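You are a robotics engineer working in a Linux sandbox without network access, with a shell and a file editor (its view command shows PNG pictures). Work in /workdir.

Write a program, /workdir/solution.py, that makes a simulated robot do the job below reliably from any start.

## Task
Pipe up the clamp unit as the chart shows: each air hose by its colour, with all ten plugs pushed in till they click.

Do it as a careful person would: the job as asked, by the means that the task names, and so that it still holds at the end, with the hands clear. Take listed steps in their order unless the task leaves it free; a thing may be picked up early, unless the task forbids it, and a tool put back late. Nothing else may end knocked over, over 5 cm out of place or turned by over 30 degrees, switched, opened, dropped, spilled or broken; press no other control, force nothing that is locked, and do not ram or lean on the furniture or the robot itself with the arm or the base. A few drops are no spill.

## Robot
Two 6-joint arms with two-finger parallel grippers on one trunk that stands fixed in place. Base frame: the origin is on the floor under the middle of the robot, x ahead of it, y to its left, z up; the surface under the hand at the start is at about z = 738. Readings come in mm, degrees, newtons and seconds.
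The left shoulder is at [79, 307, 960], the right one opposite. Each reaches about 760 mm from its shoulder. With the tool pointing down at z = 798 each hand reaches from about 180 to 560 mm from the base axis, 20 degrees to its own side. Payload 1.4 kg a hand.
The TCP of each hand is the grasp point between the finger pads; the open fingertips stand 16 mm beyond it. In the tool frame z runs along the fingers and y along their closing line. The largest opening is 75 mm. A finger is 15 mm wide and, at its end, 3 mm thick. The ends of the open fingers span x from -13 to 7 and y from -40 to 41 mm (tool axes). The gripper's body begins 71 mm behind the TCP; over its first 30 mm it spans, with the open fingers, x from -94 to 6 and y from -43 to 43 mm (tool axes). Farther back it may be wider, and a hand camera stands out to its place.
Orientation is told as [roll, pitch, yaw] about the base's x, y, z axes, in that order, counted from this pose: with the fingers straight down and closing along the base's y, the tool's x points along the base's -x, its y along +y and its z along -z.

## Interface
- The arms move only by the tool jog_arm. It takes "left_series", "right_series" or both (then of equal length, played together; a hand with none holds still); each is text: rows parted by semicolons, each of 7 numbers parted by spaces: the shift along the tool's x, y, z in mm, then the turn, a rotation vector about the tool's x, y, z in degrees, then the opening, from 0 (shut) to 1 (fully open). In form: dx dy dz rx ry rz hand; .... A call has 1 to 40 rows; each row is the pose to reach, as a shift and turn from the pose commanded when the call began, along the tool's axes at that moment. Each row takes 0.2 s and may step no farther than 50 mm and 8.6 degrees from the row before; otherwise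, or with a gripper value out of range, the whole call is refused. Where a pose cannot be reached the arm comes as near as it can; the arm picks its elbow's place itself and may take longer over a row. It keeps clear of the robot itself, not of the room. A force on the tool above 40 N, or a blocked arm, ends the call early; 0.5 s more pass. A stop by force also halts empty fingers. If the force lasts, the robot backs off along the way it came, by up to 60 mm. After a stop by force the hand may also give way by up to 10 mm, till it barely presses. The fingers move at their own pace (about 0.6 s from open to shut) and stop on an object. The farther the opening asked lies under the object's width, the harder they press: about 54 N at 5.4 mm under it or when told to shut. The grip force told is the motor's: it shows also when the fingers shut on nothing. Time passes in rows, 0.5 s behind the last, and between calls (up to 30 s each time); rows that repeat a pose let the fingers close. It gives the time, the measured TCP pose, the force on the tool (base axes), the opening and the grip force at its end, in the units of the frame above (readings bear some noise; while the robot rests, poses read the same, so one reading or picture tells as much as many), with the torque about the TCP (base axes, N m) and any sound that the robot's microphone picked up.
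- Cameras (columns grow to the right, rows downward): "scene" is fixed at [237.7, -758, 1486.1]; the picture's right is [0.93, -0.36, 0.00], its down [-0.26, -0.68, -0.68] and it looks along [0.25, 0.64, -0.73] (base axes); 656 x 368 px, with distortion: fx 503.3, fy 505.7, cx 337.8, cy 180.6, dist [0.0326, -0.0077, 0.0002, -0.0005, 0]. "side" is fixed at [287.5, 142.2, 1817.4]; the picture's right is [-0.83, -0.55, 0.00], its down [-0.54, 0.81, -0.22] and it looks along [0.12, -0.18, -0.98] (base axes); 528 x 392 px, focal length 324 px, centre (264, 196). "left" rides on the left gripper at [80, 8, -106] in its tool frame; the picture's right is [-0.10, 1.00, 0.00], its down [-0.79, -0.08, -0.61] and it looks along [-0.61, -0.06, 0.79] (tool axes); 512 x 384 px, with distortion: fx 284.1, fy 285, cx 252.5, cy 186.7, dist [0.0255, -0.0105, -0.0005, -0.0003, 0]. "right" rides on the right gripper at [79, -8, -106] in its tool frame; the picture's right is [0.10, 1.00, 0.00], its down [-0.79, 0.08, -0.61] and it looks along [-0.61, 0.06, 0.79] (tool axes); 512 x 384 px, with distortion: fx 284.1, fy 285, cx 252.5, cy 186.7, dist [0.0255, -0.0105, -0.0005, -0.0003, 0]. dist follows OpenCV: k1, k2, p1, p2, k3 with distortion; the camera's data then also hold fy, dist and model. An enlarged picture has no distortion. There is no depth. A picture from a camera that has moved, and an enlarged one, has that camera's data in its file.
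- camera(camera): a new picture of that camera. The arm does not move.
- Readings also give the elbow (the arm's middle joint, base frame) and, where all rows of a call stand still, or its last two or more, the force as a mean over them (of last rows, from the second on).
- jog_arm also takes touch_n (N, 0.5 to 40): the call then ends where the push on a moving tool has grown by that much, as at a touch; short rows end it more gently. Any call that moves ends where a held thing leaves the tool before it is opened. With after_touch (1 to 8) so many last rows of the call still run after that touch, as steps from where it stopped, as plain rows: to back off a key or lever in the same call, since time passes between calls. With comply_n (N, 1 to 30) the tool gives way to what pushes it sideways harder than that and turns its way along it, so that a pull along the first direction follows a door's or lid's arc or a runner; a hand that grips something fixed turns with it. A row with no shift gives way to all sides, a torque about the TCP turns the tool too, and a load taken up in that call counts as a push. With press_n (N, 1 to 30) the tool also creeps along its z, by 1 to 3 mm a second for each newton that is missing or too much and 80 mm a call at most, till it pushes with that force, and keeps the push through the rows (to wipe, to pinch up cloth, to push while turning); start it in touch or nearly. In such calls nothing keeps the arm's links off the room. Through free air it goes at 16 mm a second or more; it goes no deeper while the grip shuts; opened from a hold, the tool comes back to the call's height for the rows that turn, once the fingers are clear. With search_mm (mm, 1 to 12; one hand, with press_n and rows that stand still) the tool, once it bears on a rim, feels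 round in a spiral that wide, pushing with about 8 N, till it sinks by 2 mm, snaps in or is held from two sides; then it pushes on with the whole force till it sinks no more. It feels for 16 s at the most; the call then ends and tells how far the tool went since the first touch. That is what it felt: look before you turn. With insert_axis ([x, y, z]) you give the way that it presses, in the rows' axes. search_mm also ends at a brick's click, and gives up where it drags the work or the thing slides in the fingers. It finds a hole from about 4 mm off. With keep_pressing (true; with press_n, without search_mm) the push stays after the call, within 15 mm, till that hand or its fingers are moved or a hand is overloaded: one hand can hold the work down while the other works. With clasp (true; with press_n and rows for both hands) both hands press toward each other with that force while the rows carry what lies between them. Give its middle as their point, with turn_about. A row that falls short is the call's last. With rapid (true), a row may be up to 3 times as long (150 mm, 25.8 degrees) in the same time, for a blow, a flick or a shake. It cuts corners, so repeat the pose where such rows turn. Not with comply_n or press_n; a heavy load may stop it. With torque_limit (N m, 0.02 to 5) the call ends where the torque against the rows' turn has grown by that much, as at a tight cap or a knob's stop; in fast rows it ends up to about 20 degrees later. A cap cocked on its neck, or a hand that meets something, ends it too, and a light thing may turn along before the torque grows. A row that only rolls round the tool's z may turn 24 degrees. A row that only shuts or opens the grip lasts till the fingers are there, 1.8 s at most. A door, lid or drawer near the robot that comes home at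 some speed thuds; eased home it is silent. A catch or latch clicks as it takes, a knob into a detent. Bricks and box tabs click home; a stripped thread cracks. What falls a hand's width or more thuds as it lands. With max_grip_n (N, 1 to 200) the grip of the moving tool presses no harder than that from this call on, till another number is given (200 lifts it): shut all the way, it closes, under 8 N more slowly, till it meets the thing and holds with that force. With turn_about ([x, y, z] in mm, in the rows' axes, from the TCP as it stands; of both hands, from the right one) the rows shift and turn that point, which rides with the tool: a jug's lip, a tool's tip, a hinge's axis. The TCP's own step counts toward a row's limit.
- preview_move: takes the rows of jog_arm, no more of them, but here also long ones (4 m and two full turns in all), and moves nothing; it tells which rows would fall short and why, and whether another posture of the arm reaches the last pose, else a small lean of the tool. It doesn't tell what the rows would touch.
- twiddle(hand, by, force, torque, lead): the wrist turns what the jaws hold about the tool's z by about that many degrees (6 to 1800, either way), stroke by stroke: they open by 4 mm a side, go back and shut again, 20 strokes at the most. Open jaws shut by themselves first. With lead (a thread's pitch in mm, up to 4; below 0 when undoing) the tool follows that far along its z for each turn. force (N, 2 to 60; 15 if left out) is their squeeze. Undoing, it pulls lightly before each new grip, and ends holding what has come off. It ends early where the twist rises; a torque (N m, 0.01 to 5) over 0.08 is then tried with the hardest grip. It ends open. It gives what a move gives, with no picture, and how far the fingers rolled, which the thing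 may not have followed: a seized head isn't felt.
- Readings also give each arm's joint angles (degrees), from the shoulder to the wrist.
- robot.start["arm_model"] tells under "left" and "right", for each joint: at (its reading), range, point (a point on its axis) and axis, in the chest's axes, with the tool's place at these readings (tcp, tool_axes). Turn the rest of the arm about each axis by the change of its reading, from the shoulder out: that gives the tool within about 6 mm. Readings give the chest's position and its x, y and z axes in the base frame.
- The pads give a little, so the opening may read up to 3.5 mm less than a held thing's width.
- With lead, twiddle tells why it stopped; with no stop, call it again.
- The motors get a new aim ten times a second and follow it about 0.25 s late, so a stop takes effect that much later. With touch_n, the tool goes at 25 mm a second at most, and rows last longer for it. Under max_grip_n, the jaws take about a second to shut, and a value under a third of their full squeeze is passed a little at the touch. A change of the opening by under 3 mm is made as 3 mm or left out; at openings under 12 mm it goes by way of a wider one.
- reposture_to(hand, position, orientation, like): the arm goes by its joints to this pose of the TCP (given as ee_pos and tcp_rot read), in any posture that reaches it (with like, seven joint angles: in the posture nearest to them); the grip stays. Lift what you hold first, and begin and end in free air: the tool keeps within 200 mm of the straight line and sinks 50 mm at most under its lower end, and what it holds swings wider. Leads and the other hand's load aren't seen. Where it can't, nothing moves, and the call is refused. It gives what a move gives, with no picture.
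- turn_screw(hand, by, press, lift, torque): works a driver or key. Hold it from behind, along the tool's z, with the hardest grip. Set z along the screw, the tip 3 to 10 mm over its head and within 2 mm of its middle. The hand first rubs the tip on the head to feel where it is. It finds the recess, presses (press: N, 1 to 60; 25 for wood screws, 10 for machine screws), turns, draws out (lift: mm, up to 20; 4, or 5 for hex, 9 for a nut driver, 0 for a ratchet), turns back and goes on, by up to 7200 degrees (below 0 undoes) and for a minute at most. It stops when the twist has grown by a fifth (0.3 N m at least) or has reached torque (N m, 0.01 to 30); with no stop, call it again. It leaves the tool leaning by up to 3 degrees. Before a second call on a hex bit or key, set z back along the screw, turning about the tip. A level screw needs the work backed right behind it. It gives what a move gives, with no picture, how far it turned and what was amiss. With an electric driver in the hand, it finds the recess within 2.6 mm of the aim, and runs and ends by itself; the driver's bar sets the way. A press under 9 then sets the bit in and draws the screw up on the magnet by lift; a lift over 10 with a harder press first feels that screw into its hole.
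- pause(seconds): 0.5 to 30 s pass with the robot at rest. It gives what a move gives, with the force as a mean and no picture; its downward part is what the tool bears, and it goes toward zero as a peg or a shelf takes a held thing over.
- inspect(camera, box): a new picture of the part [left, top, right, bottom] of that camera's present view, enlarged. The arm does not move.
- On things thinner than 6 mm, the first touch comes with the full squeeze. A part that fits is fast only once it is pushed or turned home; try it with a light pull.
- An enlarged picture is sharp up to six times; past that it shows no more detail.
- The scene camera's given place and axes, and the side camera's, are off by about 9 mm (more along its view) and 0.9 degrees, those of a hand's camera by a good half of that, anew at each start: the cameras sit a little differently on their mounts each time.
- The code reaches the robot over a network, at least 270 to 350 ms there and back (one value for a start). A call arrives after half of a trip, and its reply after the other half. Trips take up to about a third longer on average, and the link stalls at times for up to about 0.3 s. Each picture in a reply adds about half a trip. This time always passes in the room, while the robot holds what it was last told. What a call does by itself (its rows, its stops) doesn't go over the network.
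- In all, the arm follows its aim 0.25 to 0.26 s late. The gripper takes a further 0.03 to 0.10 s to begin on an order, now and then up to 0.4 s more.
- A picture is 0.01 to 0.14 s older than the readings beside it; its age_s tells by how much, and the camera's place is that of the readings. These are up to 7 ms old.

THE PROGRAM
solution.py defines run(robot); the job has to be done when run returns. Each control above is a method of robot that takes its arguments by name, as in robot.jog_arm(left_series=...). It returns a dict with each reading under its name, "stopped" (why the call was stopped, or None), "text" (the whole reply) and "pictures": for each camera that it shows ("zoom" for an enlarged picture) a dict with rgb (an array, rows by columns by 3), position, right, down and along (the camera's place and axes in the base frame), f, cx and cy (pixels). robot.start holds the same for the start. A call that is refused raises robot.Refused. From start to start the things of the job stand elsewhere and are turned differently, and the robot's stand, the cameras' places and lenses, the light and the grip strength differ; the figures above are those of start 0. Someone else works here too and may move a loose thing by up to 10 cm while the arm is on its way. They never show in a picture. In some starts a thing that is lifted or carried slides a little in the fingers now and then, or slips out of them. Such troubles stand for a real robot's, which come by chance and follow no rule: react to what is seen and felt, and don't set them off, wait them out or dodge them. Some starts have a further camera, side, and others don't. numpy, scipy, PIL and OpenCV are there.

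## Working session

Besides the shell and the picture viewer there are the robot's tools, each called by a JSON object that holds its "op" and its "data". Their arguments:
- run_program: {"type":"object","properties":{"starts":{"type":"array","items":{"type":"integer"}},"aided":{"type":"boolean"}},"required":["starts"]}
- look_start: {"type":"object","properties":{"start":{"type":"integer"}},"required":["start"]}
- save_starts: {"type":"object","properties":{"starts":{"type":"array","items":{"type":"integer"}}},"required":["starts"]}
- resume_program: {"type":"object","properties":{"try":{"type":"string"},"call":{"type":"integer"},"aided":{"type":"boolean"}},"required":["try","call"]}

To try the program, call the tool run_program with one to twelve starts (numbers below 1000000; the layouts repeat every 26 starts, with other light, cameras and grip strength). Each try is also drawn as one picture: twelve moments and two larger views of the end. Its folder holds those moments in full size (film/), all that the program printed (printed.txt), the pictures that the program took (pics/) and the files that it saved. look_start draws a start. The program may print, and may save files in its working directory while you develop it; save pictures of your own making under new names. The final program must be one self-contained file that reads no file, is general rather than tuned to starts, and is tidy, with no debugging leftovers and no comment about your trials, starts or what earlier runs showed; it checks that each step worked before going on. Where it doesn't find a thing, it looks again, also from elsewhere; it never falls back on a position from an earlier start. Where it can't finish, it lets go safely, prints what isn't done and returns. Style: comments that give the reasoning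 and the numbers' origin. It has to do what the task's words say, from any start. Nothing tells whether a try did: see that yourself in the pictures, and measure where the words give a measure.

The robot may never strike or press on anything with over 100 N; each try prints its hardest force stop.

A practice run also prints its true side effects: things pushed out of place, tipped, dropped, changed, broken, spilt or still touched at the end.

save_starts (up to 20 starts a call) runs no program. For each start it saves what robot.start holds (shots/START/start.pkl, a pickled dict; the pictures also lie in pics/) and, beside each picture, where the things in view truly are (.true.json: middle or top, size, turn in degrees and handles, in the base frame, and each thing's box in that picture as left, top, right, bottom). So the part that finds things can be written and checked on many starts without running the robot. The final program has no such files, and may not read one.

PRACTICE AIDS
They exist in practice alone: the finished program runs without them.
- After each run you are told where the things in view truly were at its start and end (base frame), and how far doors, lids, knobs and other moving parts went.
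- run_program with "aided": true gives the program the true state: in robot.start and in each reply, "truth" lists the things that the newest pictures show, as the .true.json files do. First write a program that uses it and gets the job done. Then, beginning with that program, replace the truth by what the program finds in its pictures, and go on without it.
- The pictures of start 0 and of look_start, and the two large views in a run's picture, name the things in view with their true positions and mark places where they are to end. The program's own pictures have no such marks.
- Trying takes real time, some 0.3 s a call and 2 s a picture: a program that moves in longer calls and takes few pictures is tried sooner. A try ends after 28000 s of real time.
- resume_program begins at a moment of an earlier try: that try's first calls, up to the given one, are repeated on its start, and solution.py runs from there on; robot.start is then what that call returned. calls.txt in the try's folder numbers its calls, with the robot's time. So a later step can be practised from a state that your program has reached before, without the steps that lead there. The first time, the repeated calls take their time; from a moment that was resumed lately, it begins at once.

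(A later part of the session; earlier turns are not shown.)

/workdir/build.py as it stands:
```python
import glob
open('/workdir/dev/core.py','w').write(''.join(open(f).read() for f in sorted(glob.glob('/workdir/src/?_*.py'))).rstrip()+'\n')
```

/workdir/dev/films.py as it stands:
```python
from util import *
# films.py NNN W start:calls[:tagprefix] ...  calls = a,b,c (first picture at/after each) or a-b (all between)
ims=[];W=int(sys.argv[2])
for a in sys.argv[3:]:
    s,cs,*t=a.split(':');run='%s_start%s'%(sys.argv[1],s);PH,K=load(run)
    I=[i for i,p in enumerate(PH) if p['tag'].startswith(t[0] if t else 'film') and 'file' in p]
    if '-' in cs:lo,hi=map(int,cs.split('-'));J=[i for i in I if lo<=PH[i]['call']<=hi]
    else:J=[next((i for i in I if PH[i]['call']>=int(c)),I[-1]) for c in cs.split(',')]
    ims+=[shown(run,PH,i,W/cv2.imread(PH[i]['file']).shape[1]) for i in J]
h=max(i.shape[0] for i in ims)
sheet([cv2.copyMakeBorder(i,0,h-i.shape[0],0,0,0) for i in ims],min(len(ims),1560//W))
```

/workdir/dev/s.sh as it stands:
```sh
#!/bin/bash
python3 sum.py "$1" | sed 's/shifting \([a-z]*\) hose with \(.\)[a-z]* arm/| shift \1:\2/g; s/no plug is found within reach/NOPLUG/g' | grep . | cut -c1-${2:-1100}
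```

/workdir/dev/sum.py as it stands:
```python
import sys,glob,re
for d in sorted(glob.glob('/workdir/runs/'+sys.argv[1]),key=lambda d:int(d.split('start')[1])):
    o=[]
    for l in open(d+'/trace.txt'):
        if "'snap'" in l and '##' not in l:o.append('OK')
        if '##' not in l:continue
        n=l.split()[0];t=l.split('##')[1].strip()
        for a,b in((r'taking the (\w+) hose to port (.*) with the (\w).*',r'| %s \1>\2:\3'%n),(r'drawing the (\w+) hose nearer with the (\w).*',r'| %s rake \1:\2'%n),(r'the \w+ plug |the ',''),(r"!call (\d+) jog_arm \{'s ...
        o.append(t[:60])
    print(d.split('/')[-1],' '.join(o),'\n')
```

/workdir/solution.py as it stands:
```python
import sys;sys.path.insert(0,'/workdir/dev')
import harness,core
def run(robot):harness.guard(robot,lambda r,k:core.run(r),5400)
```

{"op": "run_program", "data": {"starts": [576,628,602,4,588,614,406,563,615,109,619,618]}}

```text
start 576: the program ran to its end; ended at 1827 s after 822 calls; force stops 0; side effects: none; picture: runs/059_start576/film.png
truly, at the start (base frame, mm): black air hose middle [618.0, -62.0, 750.0]; black hose plug middle [633.0, 103.0, 753.0], turned -15.0 degrees; black hose plug middle [602.0, -227.0, 753.0], turned -18.0 degrees; blue air hose middle [655.0, 45.0, 750.0]; blue hose plug middle [660.0, 211.0, 753.0], turned -10.0 degrees; blue hose plug middle [650.0, -121.0, 753.0], turned -12.0 degrees; red air hose middle [673.0, -39.0, 750.0]; red hose plug middle [679.0, 127.0, 753.0], turned -12.0 degrees; red hose plug middle [667.0, -205.0, 753.0], turned -13.0 degrees; yellow air hose middle [725.0, 21.0, 750.0]; yellow hose plug middle [751.0, 185.0, 753.0], turned -15.0 degrees; yellow hose plug middle [698.0, -143.0, 753.0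], turned -18.0 degrees; green air hose middle [760.0, -50.0, 750.0]; green hose plug middle [765.0, 116.0, 753.0], turned -11.0 degrees; green hose plug middle [755.0, -216.0, 753.0], turned -15.0 degrees; bronze element middle [566.0, 486.0, 766.0], turned -92.0 degrees
truly, at the end (base frame, mm): black air hose middle [504.0, -11.0, 881.0]; black hose plug middle [544.0, 7.0, 791.0], turned -131.0 degrees; black hose plug middle [456.0, -25.0, 791.0], turned 173.0 degrees; blue air hose middle [507.0, 134.0, 874.0]; blue hose plug middle [460.0, 67.0, 791.0], turned -30.0 degrees; blue hose plug middle [540.0, 207.0, 791.0], turned 58.0 degrees; red air hose middle [501.0, 63.0, 879.0]; red hose plug middle [458.0, 21.0, 791.0], turned -175.0 degrees; red hose plug middle [537.0, 107.0, 790.0], turned -164.0 degrees; yellow air hose middle [496.0, -107.0, 878.0]; yellow hose plug middle [454.0, -71.0, 791.0], turned 23.0 degrees; yellow hose plug middle [526.0, -163.0, 790.0], turned -82.0 degrees; green air hose middle [498.0, -187.0, 873.0]; green hose plug middle [522.0, -263.0, 790.0], turned 81.0 degrees; green hose plug middle [452.0, -117.0, 790.0], turned -158.0 degrees
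seated 10 sim 1797 cpu 605 real 3929 pics 419

start 628: the program ran to its end; ended at 1996 s after 952 calls; force stops 0; side effects: none; picture: runs/059_start628/film.png
truly, at the start (base frame, mm): black air hose middle [618.0, -62.0, 751.0]; black hose plug middle [633.0, 103.0, 754.0], turned -15.0 degrees; black hose plug middle [602.0, -227.0, 754.0], turned -18.0 degrees; blue air hose middle [655.0, 45.0, 751.0]; blue hose plug middle [660.0, 211.0, 754.0], turned -10.0 degrees; blue hose plug middle [650.0, -121.0, 754.0], turned -12.0 degrees; red air hose middle [673.0, -39.0, 751.0]; red hose plug middle [679.0, 127.0, 754.0], turned -12.0 degrees; red hose plug middle [667.0, -205.0, 754.0], turned -13.0 degrees; yellow air hose middle [725.0, 21.0, 751.0]; yellow hose plug middle [751.0, 185.0, 754.0], turned -15.0 degrees; yellow hose plug middle [698.0, -143.0, 754.0], turned -18.0 degrees; green air hose middle [760.0, -50.0, 751.0]; green hose plug middle [765.0, 116.0, 754.0], turned -11.0 degrees; green hose plug middle [755.0, -216.0, 754.0], turned -15.0 degrees; bronze element middle [566.0, 486.0, 767.0], turned -92.0 degrees
truly, at the end (base frame, mm): black air hose middle [503.0, -11.0, 882.0]; black hose plug middle [456.0, -25.0, 791.0], turned -94.0 degrees; black hose plug middle [545.0, 6.0, 792.0], turned 131.0 degrees; blue air hose middle [508.0, 134.0, 875.0]; blue hose plug middle [460.0, 67.0, 791.0], turned -1.0 degrees; blue hose plug middle [541.0, 207.0, 791.0], turned 58.0 degrees; red air hose middle [501.0, 63.0, 880.0]; red hose plug middle [458.0, 21.0, 791.0], turned -176.0 degrees; red hose plug middle [537.0, 107.0, 791.0], turned -158.0 degrees; yellow air hose middle [497.0, -121.0, 879.0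]; yellow hose plug middle [526.0, -163.0, 791.0], turned 135.0 degrees; yellow hose plug middle [454.0, -71.0, 791.0], turned -178.0 degrees; green air hose middle [497.0, -189.0, 874.0]; green hose plug middle [522.0, -263.0, 791.0], turned 83.0 degrees; green hose plug middle [452.0, -117.0, 791.0], turned 176.0 degrees
seated 10 sim 1971 cpu 644 real 4065 pics 494

start 602: the program ran to its end; ended at 1870 s after 888 calls; force stops 0; side effects: none; picture: runs/059_start602/film.png
truly, at the start (base frame, mm): black air hose middle [618.0, -62.0, 748.0]; black hose plug middle [633.0, 103.0, 752.0], turned -15.0 degrees; black hose plug middle [602.0, -227.0, 752.0], turned -18.0 degrees; blue air hose middle [655.0, 45.0, 748.0]; blue hose plug middle [660.0, 211.0, 752.0], turned -10.0 degrees; blue hose plug middle [650.0, -121.0, 752.0], turned -12.0 degrees; red air hose middle [673.0, -39.0, 748.0]; red hose plug middle [679.0, 127.0, 752.0], turned -12.0 degrees; red hose plug middle [667.0, -205.0, 752.0], turned -13.0 degrees; yellow air hose middle [725.0, 21.0, 748.0]; yellow hose plug middle [751.0, 185.0, 752.0], turned -15.0 degrees; yellow hose plug middle [698.0, -143.0, 752.0], turned -18.0 degrees; green air hose middle [760.0, -50.0, 748.0]; green hose plug middle [765.0, 116.0, 752.0], turned -11.0 degrees; green hose plug middle [755.0, -216.0, 752.0], turned -15.0 degrees; bronze element middle [566.0, 486.0, 765.0], turned -92.0 degrees
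truly, at the end (base frame, mm): black air hose middle [505.0, -9.0, 880.0]; black hose plug middle [545.0, 7.0, 789.0], turned -106.0 degrees; black hose plug middle [456.0, -25.0, 789.0], turned -166.0 degrees; blue air hose middle [508.0, 134.0, 872.0]; blue hose plug middle [460.0, 67.0, 789.0], turned 1.0 degrees; blue hose plug middle [541.0, 207.0, 789.0], turned 78.0 degrees; red air hose middle [501.0, 62.0, 878.0]; red hose plug middle [458.0, 21.0, 789.0], turned -175.0 degrees; red hose plug middle [536.0, 107.0, 789.0], turned -159.0 degrees; yellow air hose middle [497.0, -112.0, 877.0]; yellow hose plug middle [454.0, -71.0, 789.0], turned -37.0 degrees; yellow hose plug middle [526.0, -163.0, 789.0], turned -82.0 degrees; green air hose middle [498.0, -187.0, 871.0]; green hose plug middle [522.0, -263.0, 789.0], turned 23.0 degrees; green hose plug middle [452.0, -117.0, 789.0], turned -122.0 degrees
seated 10 sim 1842 cpu 620 real 3994 pics 440

start 4: the program ran to its end; ended at 1974 s after 957 calls; force stops 0; side effects: none; picture: runs/059_start4/film.png
truly, at the start (base frame, mm): black air hose middle [618.0, -62.0, 752.0]; black hose plug middle [633.0, 103.0, 755.0], turned -15.0 degrees; black hose plug middle [602.0, -227.0, 755.0], turned -18.0 degrees; blue air hose middle [655.0, 45.0, 752.0]; blue hose plug middle [660.0, 211.0, 755.0], turned -10.0 degrees; blue hose plug middle [650.0, -121.0, 755.0], turned -12.0 degrees; red air hose middle [673.0, -39.0, 752.0]; red hose plug middle [679.0, 127.0, 755.0], turned -12.0 degrees; red hose plug middle [667.0, -205.0, 755.0], turned -13.0 degrees; yellow air hose middle [725.0, 21.0, 752.0]; yellow hose plug middle [751.0, 185.0, 755.0], turned -15.0 degrees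; yellow hose plug middle [698.0, -143.0, 755.0], turned -18.0 degrees; green air hose middle [760.0, -50.0, 752.0]; green hose plug middle [765.0, 116.0, 755.0], turned -11.0 degrees; green hose plug middle [755.0, -216.0, 755.0], turned -15.0 degrees; bronze element middle [566.0, 486.0, 768.0], turned -92.0 degrees
truly, at the end (base frame, mm): black air hose middle [507.0, -13.0, 883.0]; black hose plug middle [456.0, -25.0, 793.0], turned -115.0 degrees; black hose plug middle [544.0, 6.0, 793.0], turned 130.0 degrees; blue air hose middle [506.0, 134.0, 876.0]; blue hose plug middle [460.0, 67.0, 793.0], turned -3.0 degrees; blue hose plug middle [540.0, 207.0, 793.0], turned 57.0 degrees; red air hose middle [502.0, 61.0, 881.0]; red hose plug middle [537.0, 107.0, 793.0], turned 167.0 degrees; red hose plug middle [458.0, 20.0, 793.0], turned 174.0 degrees; yellow air hose middle [498.0, -106.0, 880.0]; yellow hose plug middle [454.0, -71.0, 793.0], turned 18.0 degrees; yellow hose plug middle [526.0, -163.0, 793.0], turned -83.0 degrees; green air hose middle [498.0, -187.0, 875.0]; green hose plug middle [522.0, -263.0, 793.0], turned 81.0 degrees; green hose plug middle [452.0, -117.0, 793.0], turned -163.0 degrees
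seated 10 sim 1948 cpu 649 real 4050 pics 512

start 588: the program ran to its end; ended at 1832 s after 890 calls; force stops 0; side effects: none; picture: runs/059_start588/film.png
truly, at the start (base frame, mm): black air hose middle [626.0, 92.0, 748.0]; black hose plug middle [587.0, 253.0, 751.0], turned 24.0 degrees; black hose plug middle [666.0, -70.0, 751.0], turned 27.0 degrees; blue air hose middle [628.0, 187.0, 748.0]; blue hose plug middle [592.0, 349.0, 751.0], turned 13.0 degrees; blue hose plug middle [674.0, 28.0, 751.0], turned 26.0 degrees; red air hose middle [679.0, 116.0, 748.0]; red hose plug middle [654.0, 280.0, 751.0], turned -2.0 degrees; red hose plug middle [704.0, -48.0, 751.0], turned -2.0 degrees; yellow air hose middle [700.0, 302.0, 749.0]; yellow hose plug middle [620.0, 448.0, 751.0], turned -153.0 degrees; yellow hose plug middle [791.0, 163.0, 753.0], turned 34.0 degrees; green air hose middle [769.0, 109.0, 751.0]; green hose plug middle [748.0, 273.0, 751.0], turned 2.0 degrees; green hose plug middle [793.0, -56.0, 751.0], turned -169.0 degrees; bronze element middle [422.0, 623.0, 764.0], turned -77.0 degrees
truly, at the end (base frame, mm): black air hose middle [496.0, 137.0, 878.0]; black hose plug middle [452.0, 102.0, 788.0], turned 47.0 degrees; black hose plug middle [529.0, 156.0, 789.0], turned -10.0 degrees; blue air hose middle [458.0, 270.0, 872.0]; blue hose plug middle [431.0, 191.0, 788.0], turned 16.0 degrees; blue hose plug middle [472.0, 348.0, 788.0], turned 76.0 degrees; red air hose middle [472.0, 200.0, 878.0]; red hose plug middle [441.0, 146.0, 788.0], turned 71.0 degrees; red hose plug middle [495.0, 250.0, 788.0], turned -22.0 degrees; yellow air hose middle [515.0, 21.0, 878.0]; yellow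 hose plug middle [462.0, 57.0, 788.0], turned -8.0 degrees; yellow hose plug middle [556.0, -12.0, 788.0], turned 50.0 degrees; green air hose middle [537.0, -45.0, 870.0]; green hose plug middle [578.0, -110.0, 788.0], turned 116.0 degrees; green hose plug middle [473.0, 12.0, 788.0], turned -36.0 degrees
seated 10 sim 1804 cpu 472 real 3606 pics 458

start 614: the program ran to its end; ended at 2131 s after 1032 calls; force stops 0; side effects: none; picture: runs/059_start614/film.png
truly, at the start (base frame, mm): black air hose middle [551.0, -28.0, 739.0]; black hose plug middle [512.0, 133.0, 742.0], turned 24.0 degrees; black hose plug middle [591.0, -190.0, 742.0], turned 27.0 degrees; blue air hose middle [553.0, 66.0, 739.0]; blue hose plug middle [518.0, 229.0, 742.0], turned 13.0 degrees; blue hose plug middle [600.0, -93.0, 742.0], turned 26.0 degrees; red air hose middle [604.0, -4.0, 739.0]; red hose plug middle [579.0, 160.0, 742.0], turned -2.0 degrees; red hose plug middle [629.0, -168.0, 742.0], turned -2.0 degrees; yellow air hose middle [625.0, 182.0, 740.0]; yellow hose plug middle [546.0, 328.0, 742.0], turned -153.0 degrees; yellow hose plug middle [716.0, 43.0, 744.0], turned 34.0 degrees; green air hose middle [695.0, -12.0, 741.0]; green hose plug middle [674.0, 153.0, 742.0], turned 2.0 degrees; green hose plug middle [718.0, -176.0, 742.0], turned -169.0 degrees; bronze element middle [347.0, 503.0, 755.0], turned -77.0 degrees
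truly, at the end (base frame, mm): black air hose middle [413.0, 17.0, 870.0]; black hose plug middle [454.0, 36.0, 779.0], turned -144.0 degrees; black hose plug middle [377.0, -19.0, 779.0], turned -93.0 degrees; blue air hose middle [378.0, 149.0, 864.0]; blue hose plug middle [356.0, 71.0, 779.0], turned 40.0 degrees; blue hose plug middle [397.0, 227.0, 779.0], turned -1.0 degrees; red air hose middle [397.0, 78.0, 869.0]; red hose plug middle [367.0, 26.0, 779.0], turned 12.0 degrees; red hose plug middle [420.0, 130.0, 779.0], turned 13.0 degrees; yellow air hose middle [434.0, -98.0, 867.0]; yellow hose plug middle [481.0, -133.0, 779.0], turned -29.0 degrees; yellow hose plug middle [387.0, -63.0, 779.0], turned -131.0 degrees; green air hose middle [444.0, -185.0, 832.0]; green hose plug middle [504.0, -230.0, 779.0], turned 164.0 degrees; green hose plug middle [398.0, -108.0, 779.0], turned 99.0 degrees; bronze element middle [347.0, 503.0, 755.0], turned -77.0 degrees
seated 10 sim 2104 cpu 424 real 3789 pics 500

start 406: the program ran to its end; ended at 1333 s after 683 calls; force stops 0; side effects: none; picture: runs/059_start406/film.png
truly, at the start (base frame, mm): black air hose middle [463.0, 455.0, 751.0]; black hose plug middle [321.0, 541.0, 755.0], turned 69.0 degrees; black hose plug middle [605.0, 369.0, 755.0], turned 72.0 degrees; blue air hose middle [397.0, 523.0, 751.0]; blue hose plug middle [257.0, 613.0, 755.0], turned 58.0 degrees; blue hose plug middle [542.0, 444.0, 755.0], turned 71.0 degrees; red air hose middle [483.0, 510.0, 751.0]; red hose plug middle [349.0, 608.0, 755.0], turned 43.0 degrees; red hose plug middle [616.0, 411.0, 755.0], turned 43.0 degrees; yellow air hose middle [366.0, 656.0, 753.0]; yellow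 hose plug middle [207.0, 703.0, 755.0], turned -108.0 degrees; yellow hose plug middle [528.0, 622.0, 756.0], turned 79.0 degrees; green air hose middle [552.0, 568.0, 754.0]; green hose plug middle [421.0, 670.0, 755.0], turned 47.0 degrees; green hose plug middle [685.0, 469.0, 755.0], turned -124.0 degrees; bronze element middle [-58.0, 686.0, 768.0], turned -32.0 degrees
truly, at the end (base frame, mm): black air hose middle [343.0, 392.0, 882.0]; black hose plug middle [332.0, 339.0, 792.0], turned 68.0 degrees; black hose plug middle [349.0, 431.0, 792.0], turned 55.0 degrees; blue air hose middle [216.0, 460.0, 876.0]; blue hose plug middle [254.0, 387.0, 792.0], turned 87.0 degrees; blue hose plug middle [173.0, 526.0, 792.0], turned 109.0 degrees; red air hose middle [281.0, 420.0, 881.0]; red hose plug middle [294.0, 363.0, 792.0], turned 46.0 degrees; red hose plug middle [257.0, 474.0, 792.0], turned 121.0 degrees; yellow air hose middle [426.0, 328.0, 881.0]; yellow hose plug middle [371.0, 314.0, 792.0], turned 68.0 degrees; yellow hose plug middle [487.0, 331.0, 792.0], turned 15.0 degrees; green air hose middle [493.0, 293.0, 875.0]; green hose plug middle [411.0, 290.0, 792.0], turned 152.0 degrees; green hose plug middle [571.0, 279.0, 792.0], turned -54.0 degrees
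seated 10 sim 1300 cpu 245 real 2480 pics 337

start 563: the program ran to its end; ended at 1982 s after 949 calls; force stops 0; side effects: none; picture: runs/059_start563/film.png
truly, at the start (base frame, mm): black air hose middle [638.0, -160.0, 749.0]; black hose plug middle [664.0, 4.0, 753.0], turned -18.0 degrees; black hose plug middle [610.0, -324.0, 753.0], turned -23.0 degrees; blue air hose middle [676.0, -74.0, 749.0]; blue hose plug middle [704.0, 90.0, 753.0], turned 39.0 degrees; blue hose plug middle [648.0, -237.0, 753.0], turned 6.0 degrees; red air hose middle [689.0, -129.0, 751.0]; red hose plug middle [684.0, 37.0, 753.0], turned -86.0 degrees; red hose plug middle [680.0, -294.0, 753.0], turned 6.0 degrees; yellow air hose middle [731.0, 5.0, 749.0]; yellow hose plug middle [732.0, 171.0, 753.0], turned -4.0 degrees; yellow hose plug middle [729.0, -161.0, 753.0], turned -6.0 degrees; green air hose middle [783.0, -144.0, 749.0]; green hose plug middle [815.0, 19.0, 753.0], turned -20.0 degrees; green hose plug middle [752.0, -307.0, 753.0], turned -24.0 degrees
truly, at the end (base frame, mm): black air hose middle [543.0, -62.0, 873.0]; black hose plug middle [582.0, -49.0, 790.0], turned -179.0 degrees; black hose plug middle [490.0, -71.0, 790.0], turned 164.0 degrees; blue air hose middle [558.0, 82.0, 872.0]; blue hose plug middle [600.0, 150.0, 790.0], turned 4.0 degrees; blue hose plug middle [504.0, 20.0, 790.0], turned 39.0 degrees; red air hose middle [546.0, 10.0, 879.0]; red hose plug middle [585.0, 51.0, 790.0], turned -145.0 degrees; red hose plug middle [497.0, -25.0, 790.0], turned 178.0 degrees; yellow air hose middle [522.0, -166.0, 878.0]; yellow hose plug middle [544.0, -215.0, 790.0], turned -147.0 degrees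; yellow hose plug middle [483.0, -116.0, 790.0], turned 127.0 degrees; green air hose middle [510.0, -237.0, 874.0]; green hose plug middle [528.0, -314.0, 790.0], turned 103.0 degrees; green hose plug middle [476.0, -162.0, 790.0], turned 163.0 degrees
seated 10 sim 1953 cpu 561 real 3926 pics 481

start 615: the program ran to its end; ended at 1586 s after 729 calls; force stops 0; side effects: none; picture: runs/059_start615/film.png
truly, at the start (base frame, mm): black air hose middle [596.0, -103.0, 748.0]; black hose plug middle [623.0, 61.0, 751.0], turned -18.0 degrees; black hose plug middle [569.0, -266.0, 751.0], turned -23.0 degrees; blue air hose middle [634.0, -17.0, 748.0]; blue hose plug middle [663.0, 147.0, 751.0], turned 39.0 degrees; blue hose plug middle [606.0, -180.0, 751.0], turned 6.0 degrees; red air hose middle [647.0, -72.0, 749.0]; red hose plug middle [642.0, 94.0, 752.0], turned -86.0 degrees; red hose plug middle [638.0, -237.0, 751.0], turned 6.0 degrees; yellow air hose middle [689.0, 63.0, 748.0]; yellow hose plug middle [690.0, 229.0, 751.0], turned -4.0 degrees; yellow hose plug middle [687.0, -103.0, 751.0], turned -6.0 degrees; green air hose middle [742.0, -87.0, 748.0]; green hose plug middle [773.0, 76.0, 751.0], turned -20.0 degrees; green hose plug middle [710.0, -249.0, 751.0], turned -24.0 degrees
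truly, at the end (base frame, mm): black air hose middle [499.0, -6.0, 879.0]; black hose plug middle [540.0, 8.0, 788.0], turned 172.0 degrees; black hose plug middle [448.0, -13.0, 788.0], turned 169.0 degrees; blue air hose middle [517.0, 139.0, 872.0]; blue hose plug middle [558.0, 207.0, 789.0], turned -92.0 degrees; blue hose plug middle [462.0, 77.0, 789.0], turned 154.0 degrees; red air hose middle [504.0, 64.0, 877.0]; red hose plug middle [543.0, 109.0, 789.0], turned -105.0 degrees; red hose plug middle [455.0, 32.0, 789.0], turned 149.0 degrees; yellow air hose middle [479.0, -115.0, 876.0]; yellow hose plug middle [502.0, -159.0, 789.0], turned -167.0 degrees; yellow hose plug middle [441.0, -59.0, 789.0], turned 161.0 degrees; green air hose middle [465.0, -179.0, 873.0]; green hose plug middle [487.0, -257.0, 789.0], turned 134.0 degrees; green hose plug middle [434.0, -104.0, 788.0], turned 131.0 degrees
seated 10 sim 1556 cpu 478 real 3439 pics 363

start 109: the program ran to its end; ended at 1695 s after 810 calls; force stops 0; side effects: none; picture: runs/059_start109/film.png
truly, at the start (base frame, mm): black air hose middle [619.0, -226.0, 748.0]; black hose plug middle [592.0, -62.0, 755.0], turned 174.0 degrees; black hose plug middle [627.0, -391.0, 751.0], turned -5.0 degrees; blue air hose middle [638.0, 27.0, 748.0]; blue hose plug middle [630.0, 192.0, 751.0], turned 8.0 degrees; blue hose plug middle [652.0, -139.0, 751.0], turned 13.0 degrees; red air hose middle [697.0, -202.0, 748.0]; red hose plug middle [697.0, -36.0, 751.0], turned -10.0 degrees; red hose plug middle [695.0, -368.0, 751.0], turned -11.0 degrees; yellow air hose middle [724.0, -98.0, 748.0]; yellow hose plug middle [731.0, 67.0, 751.0], turned -9.0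 degrees; yellow hose plug middle [716.0, -264.0, 751.0], turned -11.0 degrees; green air hose middle [755.0, -164.0, 748.0]; green hose plug middle [762.0, 2.0, 751.0], turned 7.0 degrees; green hose plug middle [749.0, -329.0, 751.0], turned 11.0 degrees; bronze element middle [581.0, 396.0, 764.0], turned -93.0 degrees
truly, at the end (base frame, mm): black air hose middle [511.0, -101.0, 879.0]; black hose plug middle [552.0, -83.0, 789.0], turned -166.0 degrees; black hose plug middle [463.0, -113.0, 789.0], turned 171.0 degrees; blue air hose middle [518.0, 44.0, 872.0]; blue hose plug middle [468.0, -21.0, 789.0], turned -8.0 degrees; blue hose plug middle [551.0, 117.0, 789.0], turned 51.0 degrees; red air hose middle [511.0, -27.0, 878.0]; red hose plug middle [546.0, 18.0, 789.0], turned -133.0 degrees; red hose plug middle [466.0, -67.0, 789.0], turned 176.0 degrees; yellow air hose middle [500.0, -200.0, 878.0]; yellow hose plug middle [531.0, -252.0, 789.0], turned 125.0 degrees; yellow hose plug middle [461.0, -159.0, 789.0], turned -176.0 degrees; green air hose middle [501.0, -277.0, 872.0]; green hose plug middle [525.0, -352.0, 789.0], turned 87.0 degrees; green hose plug middle [458.0, -205.0, 789.0], turned -175.0 degrees
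seated 10 sim 1665 cpu 548 real 3615 pics 404

start 619: the program ran to its end; ended at 1694 s after 774 calls; force stops 0; side effects: none; picture: runs/059_start619/film.png
truly, at the start (base frame, mm): black air hose middle [607.0, -172.0, 749.0]; black hose plug middle [604.0, -6.0, 753.0], turned 11.0 degrees; black hose plug middle [612.0, -338.0, 753.0], turned 17.0 degrees; blue air hose middle [545.0, 184.0, 766.0]; blue hose plug middle [577.0, 345.0, 753.0], turned -6.0 degrees; blue hose plug middle [473.0, 38.0, 773.0], turned 147.0 degrees; red air hose middle [686.0, -163.0, 749.0]; red hose plug middle [682.0, 3.0, 753.0], turned 7.0 degrees; red hose plug middle [691.0, -329.0, 753.0], turned 17.0 degrees; yellow air hose middle [729.0, -113.0, 753.0]; yellow hose plug middle [776.0, 46.0, 753.0], turned -16.0 degrees; yellow hose plug middle [672.0, -269.0, 753.0], turned 161.0 degrees; green air hose middle [749.0, -121.0, 749.0]; green hose plug middle [748.0, 46.0, 753.0], turned -1.0 degrees; green hose plug middle [748.0, -287.0, 753.0], turned -1.0 degrees; bronze element middle [532.0, 420.0, 766.0], turned -89.0 degrees
truly, at the end (base frame, mm): black air hose middle [502.0, -81.0, 881.0]; black hose plug middle [541.0, -60.0, 790.0], turned -145.0 degrees; black hose plug middle [455.0, -97.0, 790.0], turned 173.0 degrees; blue air hose middle [488.0, 68.0, 874.0]; blue hose plug middle [453.0, -4.0, 790.0], turned 130.0 degrees; blue hose plug middle [525.0, 140.0, 790.0], turned -70.0 degrees; red air hose middle [496.0, -7.0, 879.0]; red hose plug middle [528.0, 40.0, 790.0], turned -131.0 degrees; red hose plug middle [454.0, -51.0, 790.0], turned 179.0 degrees; yellow air hose middle [504.0, -185.0, 878.0];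 yellow hose plug middle [534.0, -230.0, 790.0], turned 119.0 degrees; yellow hose plug middle [456.0, -143.0, 790.0], turned -165.0 degrees; green air hose middle [505.0, -257.0, 873.0]; green hose plug middle [536.0, -330.0, 790.0], turned 111.0 degrees; green hose plug middle [458.0, -189.0, 790.0], turned 176.0 degrees
seated 10 sim 1666 cpu 511 real 3478 pics 388

start 618: the program ran to its end; ended at 1886 s after 944 calls; force stops 0; side effects: none; picture: runs/059_start618/film.png
truly, at the start (base frame, mm): black air hose middle [614.0, -55.0, 751.0]; black hose plug middle [625.0, 111.0, 754.0], turned -13.0 degrees; black hose plug middle [603.0, -220.0, 754.0], turned -17.0 degrees; blue air hose middle [659.0, 38.0, 751.0]; blue hose plug middle [682.0, 202.0, 754.0], turned 6.0 degrees; blue hose plug middle [648.0, -127.0, 754.0], turned -6.0 degrees; red air hose middle [725.0, -74.0, 758.0]; red hose plug middle [777.0, 82.0, 755.0], turned -102.0 degrees; red hose plug middle [649.0, -222.0, 754.0], turned -120.0 degrees; yellow air hose middle [689.0, 36.0, 753.0]; yellow hose plug middle [622.0, 187.0, 754.0], turned -61.0 degrees; yellow hose plug middle [738.0, -122.0, 754.0], turned -172.0 degrees; green air hose middle [751.0, -166.0, 751.0]; green hose plug middle [739.0, 0.0, 754.0], turned 22.0 degrees; green hose plug middle [761.0, -331.0, 754.0], turned 6.0 degrees
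truly, at the end (base frame, mm): black air hose middle [500.0, 11.0, 882.0]; black hose plug middle [453.0, -1.0, 791.0], turned -33.0 degrees; black hose plug middle [542.0, 29.0, 791.0], turned 56.0 degrees; blue air hose middle [506.0, 157.0, 875.0]; blue hose plug middle [458.0, 91.0, 791.0], turned 7.0 degrees; blue hose plug middle [540.0, 229.0, 791.0], turned 60.0 degrees; red air hose middle [500.0, 87.0, 880.0]; red hose plug middle [535.0, 130.0, 791.0], turned -164.0 degrees; red hose plug middle [455.0, 44.0, 791.0], turned -120.0 degrees; yellow air hose middle [491.0, -89.0, 880.0]; yellow hose plug middle [521.0, -140.0, 791.0], turned 144.0 degrees; yellow hose plug middle [451.0, -47.0, 791.0], turned 175.0 degrees; green air hose middle [493.0, -163.0, 874.0]; green hose plug middle [516.0, -240.0, 791.0], turned 57.0 degrees; green hose plug middle [448.0, -93.0, 791.0], turned -124.0 degrees
seated 10 sim 1858 cpu 479 real 3639 pics 498
```

```bash
cd /workdir; mkdir -p v/src059; cp src/?_*.py v/src059/; cd dev; ./s.sh '059_*' 900; python3 films.py 059 780 614:2000 588:2000
```

```text
059_start4 drawing green hose along with right arm | shift black:l | 158 black>P:l OK | 229 black>OUT:l fingers do not get round black plug | 259 black>OUT:r OK drawing yellow hose along with left arm | shift red:r | 378 red>2:r OK | 446 red>CB:l cannot be set in as it is held | 473 red>CB:l OK | shift blue:l | 555 blue>1:l OK | 615 blue>CA:l OK | shift yellow:l | 693 yellow>3:l OK | 751 yellow>FA:r OK drawing green hose along with right arm | shift green:r | 848 green>4:r OK | 897 green>FB:r OK all ten plugs have clicked in 
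059_start109 | 85 black>P:r OK | 143 black>OUT:l OK | shift red:r drawing green hose along with right arm | 264 red>2:r OK | 328 red>CB:l OK | shift blue:l | 416 blue>1:l OK | 477 blue>CA:l OK | shift yellow:r | 556 yellow>3:r OK | 608 yellow>FA:r OK | shift green:r | 693 green>4:r OK | 752 green>FB:r OK all ten plugs have clicked in 
059_start406 | 62 green>4:l fingers do not get round green plug | 105 black>P:l OK | 176 black>OUT:l OK | 239 red>2:l OK | 298 red>CB:l OK | 356 blue>1:l OK | 416 blue>CA:l OK !call 459 jog_arm {'left hand out of reach, approached as fa left arm was stopped on its way | 468 green>4:l OK | 531 green>FB:l OK | 576 yellow>3:l OK | 623 yellow>FA:l OK all ten plugs have clicked in 
059_start563 drawing green hose along with right arm | shift black:r | 136 black>P:r OK | 194 black>OUT:l OK drawing yellow hose along with left arm | shift yellow:l | shift yellow:r | 346 yellow>3:r OK | 409 yellow>FA:r fingers do not get round yellow plug | 441 yellow>FA:r OK drawing green hose along with right arm | shift red:r | 536 red>2:r OK | 624 red>CB:l OK | shift blue:r | 699 blue>1:r OK | 754 blue>CA:l OK drawing green hose along with right arm | shift green:r | 835 green>4:r OK | 885 green>FB:r OK all ten plugs have clicked in 
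059_start576 drawing green hose along with right arm | shift black:r | 140 black>P:r OK | 202 black>OUT:l OK | shift red:l | 303 red>2:l OK | 361 red>CB:l OK drawing yellow hose along with left arm | shift yellow:l | 461 yellow>3:l OK | 515 yellow>FA:r OK | 563 blue>1:l OK | 620 blue>CA:l OK drawing green hose along with right arm | shift green:r | 706 green>4:r OK | 758 green>FB:r OK all ten plugs have clicked in 
059_start588 drawing green hose along with left arm drawing green hose along with left arm | shift black:l | 159 black>P:l OK | 221 black>OUT:l OK | 278 red>2:l fingers do not hold red plug: they are 0.0 mm apart | 312 red>2:l fingers do not hold red plug: they are 0.0 mm apart | 348 red>2:l OK | 407 red>CB:l OK drawing green hose along with left arm | 469 blue>1:l OK | 530 blue>CA:l OK | shift green:l | 615 green>4:l OK | 679 green>FA:l | 724 green>FB:r OK | 776 yellow>3:l OK drawing yellow hose along with left arm | 834 yellow>FA:l OK all ten plugs have clicked in 
059_start602 drawing green hose along with right arm | shift black:r | 138 black>P:r OK | 200 black>OUT:l did not click in port OUT OK | shift red:l | 320 red>2:l OK | 378 red>CB:l OK drawing yellow hose along with left arm | shift yellow:l | 477 yellow>3:l OK | 529 yellow>FA:r OK | shift blue:l | 607 blue>1:l OK | 665 blue>CA:l OK | shift green:r fingers do not get round green plug drawing green hose along with right arm | shift green:r | 776 green>4:r OK | 828 green>FB:r OK all ten plugs have clicked in 
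059_start614 drawing green hose along with left arm | 101 blue>1:l OK | 155 blue>CA:l OK | 205 red>2:l OK | 258 red>CB:l OK | 308 black>P:r OK | 365 black>OUT:l OK | shift green:l | 448 green>4:r OK | 511 green>FB:r OK | shift yellow:r | 579 yellow>3:r OK | shift yellow:r | shift yellow:r | 681 yellow>FA:r is not seen where it was | shift yellow:r fingers do not get round yellow plug | 718 yellow>FA:r fingers do not get round yellow plug | 737 yellow>FA:r is not seen where it was beginning yellow hose afresh | 755 yellow>3:r pop@768 OK | shift yellow:r | shift yellow:r | 875 yellow>FA:r cannot be set in as it is held | 896 yellow>FA:r fingers do not get round yellow plug | shift yellow:r | 946 yellow>FA:r fingers do not get round yellow plug | 959 yellow>FA:r OK all ten plugs have clicked in 
059_start615 drawing green hose along with right arm | 105 black>P:r OK | 162 black>OUT:l OK | shift green:r | 251 green>4:r OK | 306 green>FB:r OK | 353 red>2:r OK | 410 red>CB:l OK | shift blue:r | 493 blue>1:r OK | 543 blue>CA:l OK | shift yellow:r | 614 yellow>3:r OK | 661 yellow>FA:r OK all ten plugs have clicked in 
059_start618 drawing green hose along with right arm | shift black:l | 142 black>P:l OK | 200 black>OUT:l fingers do not get round black plug | 224 black>OUT:r OK | shift red:r | 313 red>2:r OK | 380 red>CB:l OK | shift yellow:l | 470 yellow>3:r fingers do not get round yellow plug | 503 yellow>3:r fingers do not get round yellow plug | shift blue:l | 574 blue>1:l OK | 630 blue>CA:l OK | shift yellow:r | 712 yellow>3:r OK | 764 yellow>FA:r OK | shift green:r | 831 green>4:r OK | 884 green>FB:r OK all ten plugs have clicked in 
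059_start619 drawing green hose along with right arm | 111 black>P:r OK | 175 black>OUT:l OK | shift yellow:r | 260 yellow>3:r OK | 320 yellow>FA:r OK drawing red hose along with right arm | shift red:r | 419 red>2:r OK | 473 red>CB:l OK | 522 blue>1:l OK | 575 blue>CA:l OK drawing green hose along with right arm | shift green:r | 661 green>4:r OK | 712 green>FB:r OK all ten plugs have clicked in 
059_start628 drawing green hose along with right arm | shift black:l | 148 black>P:l OK | 214 black>OUT:l OK | shift red:l | 313 red>2:l OK | 370 red>CB:l OK | shift blue:l | 475 blue>1:l OK | 542 blue>CA:l OK drawing yellow hose along with right arm | shift green:r fingers do not hold green plug: they are 0.0 mm apart drawing green hose along with right arm | shift yellow:r | 692 yellow>3:r OK | 748 yellow>FA:r OK | shift green:r | 815 green>4:r fingers do not get round green plug | 844 green>4:r OK | 896 green>FB:r OK all ten plugs have clicked in 
```

View /workdir/runs/059_start614/film.png

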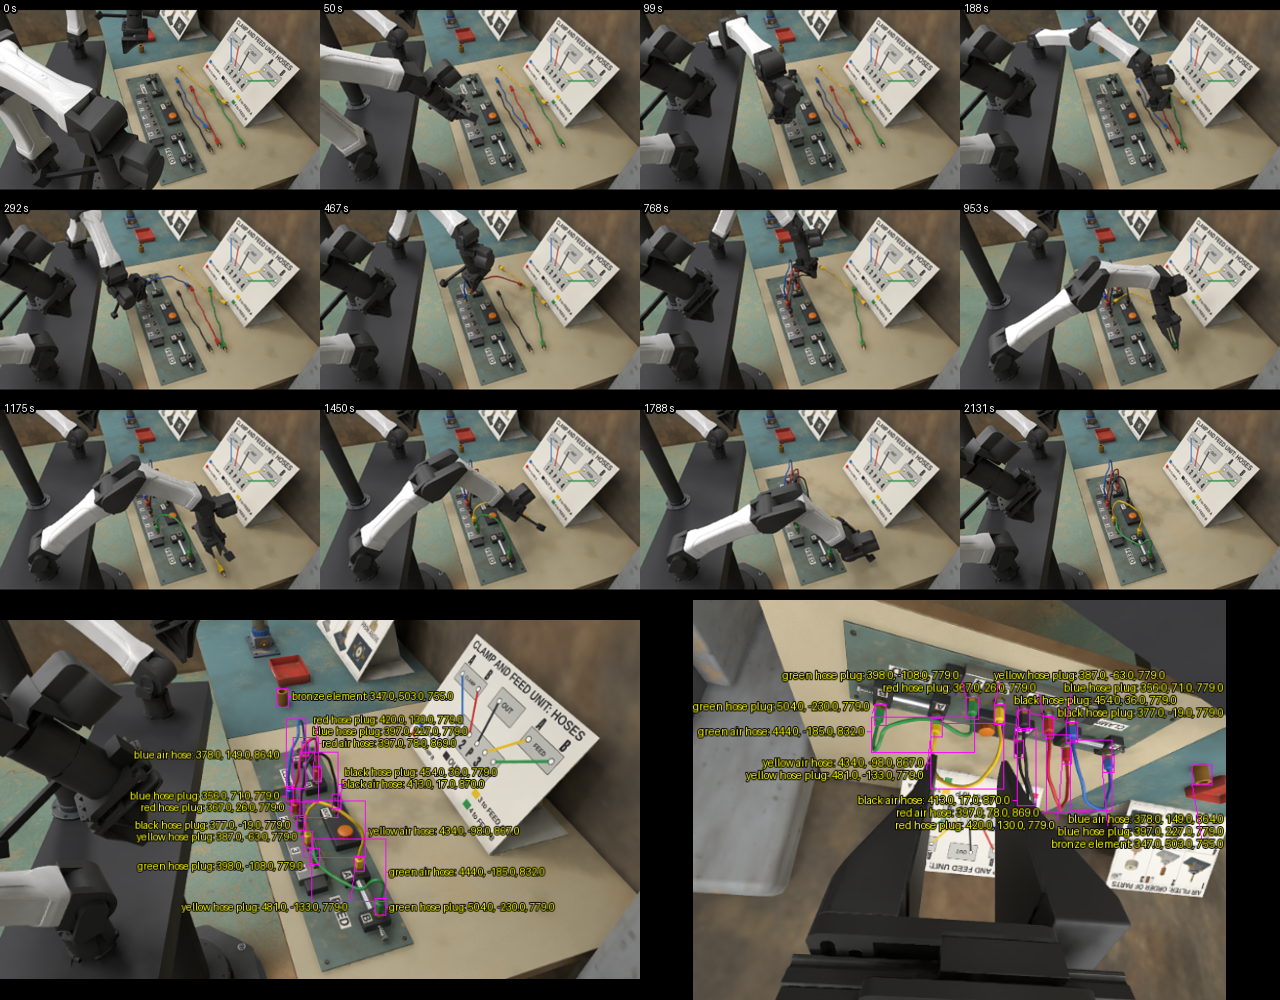

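```bash
cd /workdir; python3 build.py; cp dev/core.py solution.py; cp solution.py v/solution_060.py; python3 -m pyflakes solution.py 2>&1 | head; python3 -c "import solution; print('ok')"; awk 'length>120' solution.py; grep -n -i "open(\|truth\|pickle\|debug\|TODO\|start [0-9]\|trial" solution.py | head -20; wc -l solution.py
```

```text
python3.13: No module named pyflakes
ok
661:def is_open(view, port):
1623:    trials = rng.uniform(lowest, highest, (30000, 6))
1624:    trials[:, 3:] *= rng.uniform(0, 0.6, (len(trials), 1))
1626:        tilt, way, roll, miss = *trials.T[:3], trials[:, 3:]
1634:        trials = np.clip(np.tile(trials[best], (200, 1)) + scatter * rng.normal(size=(4000, 6)), lowest, highest)
1861:    def seen_open(self, port):
1862:        return any(is_open(watcher.photo(port_top(port), 70), port) for watcher in self.watchers[:1])
1867:            return Plug(plug.colour, plug.p, plug.R, 1.0 - self.seen_open(port_of(plug)))
2558:                if any(is_open(view, port) for view in views) or stands_high(views, seated_plug(colour, port)):
2609 solution.py
```

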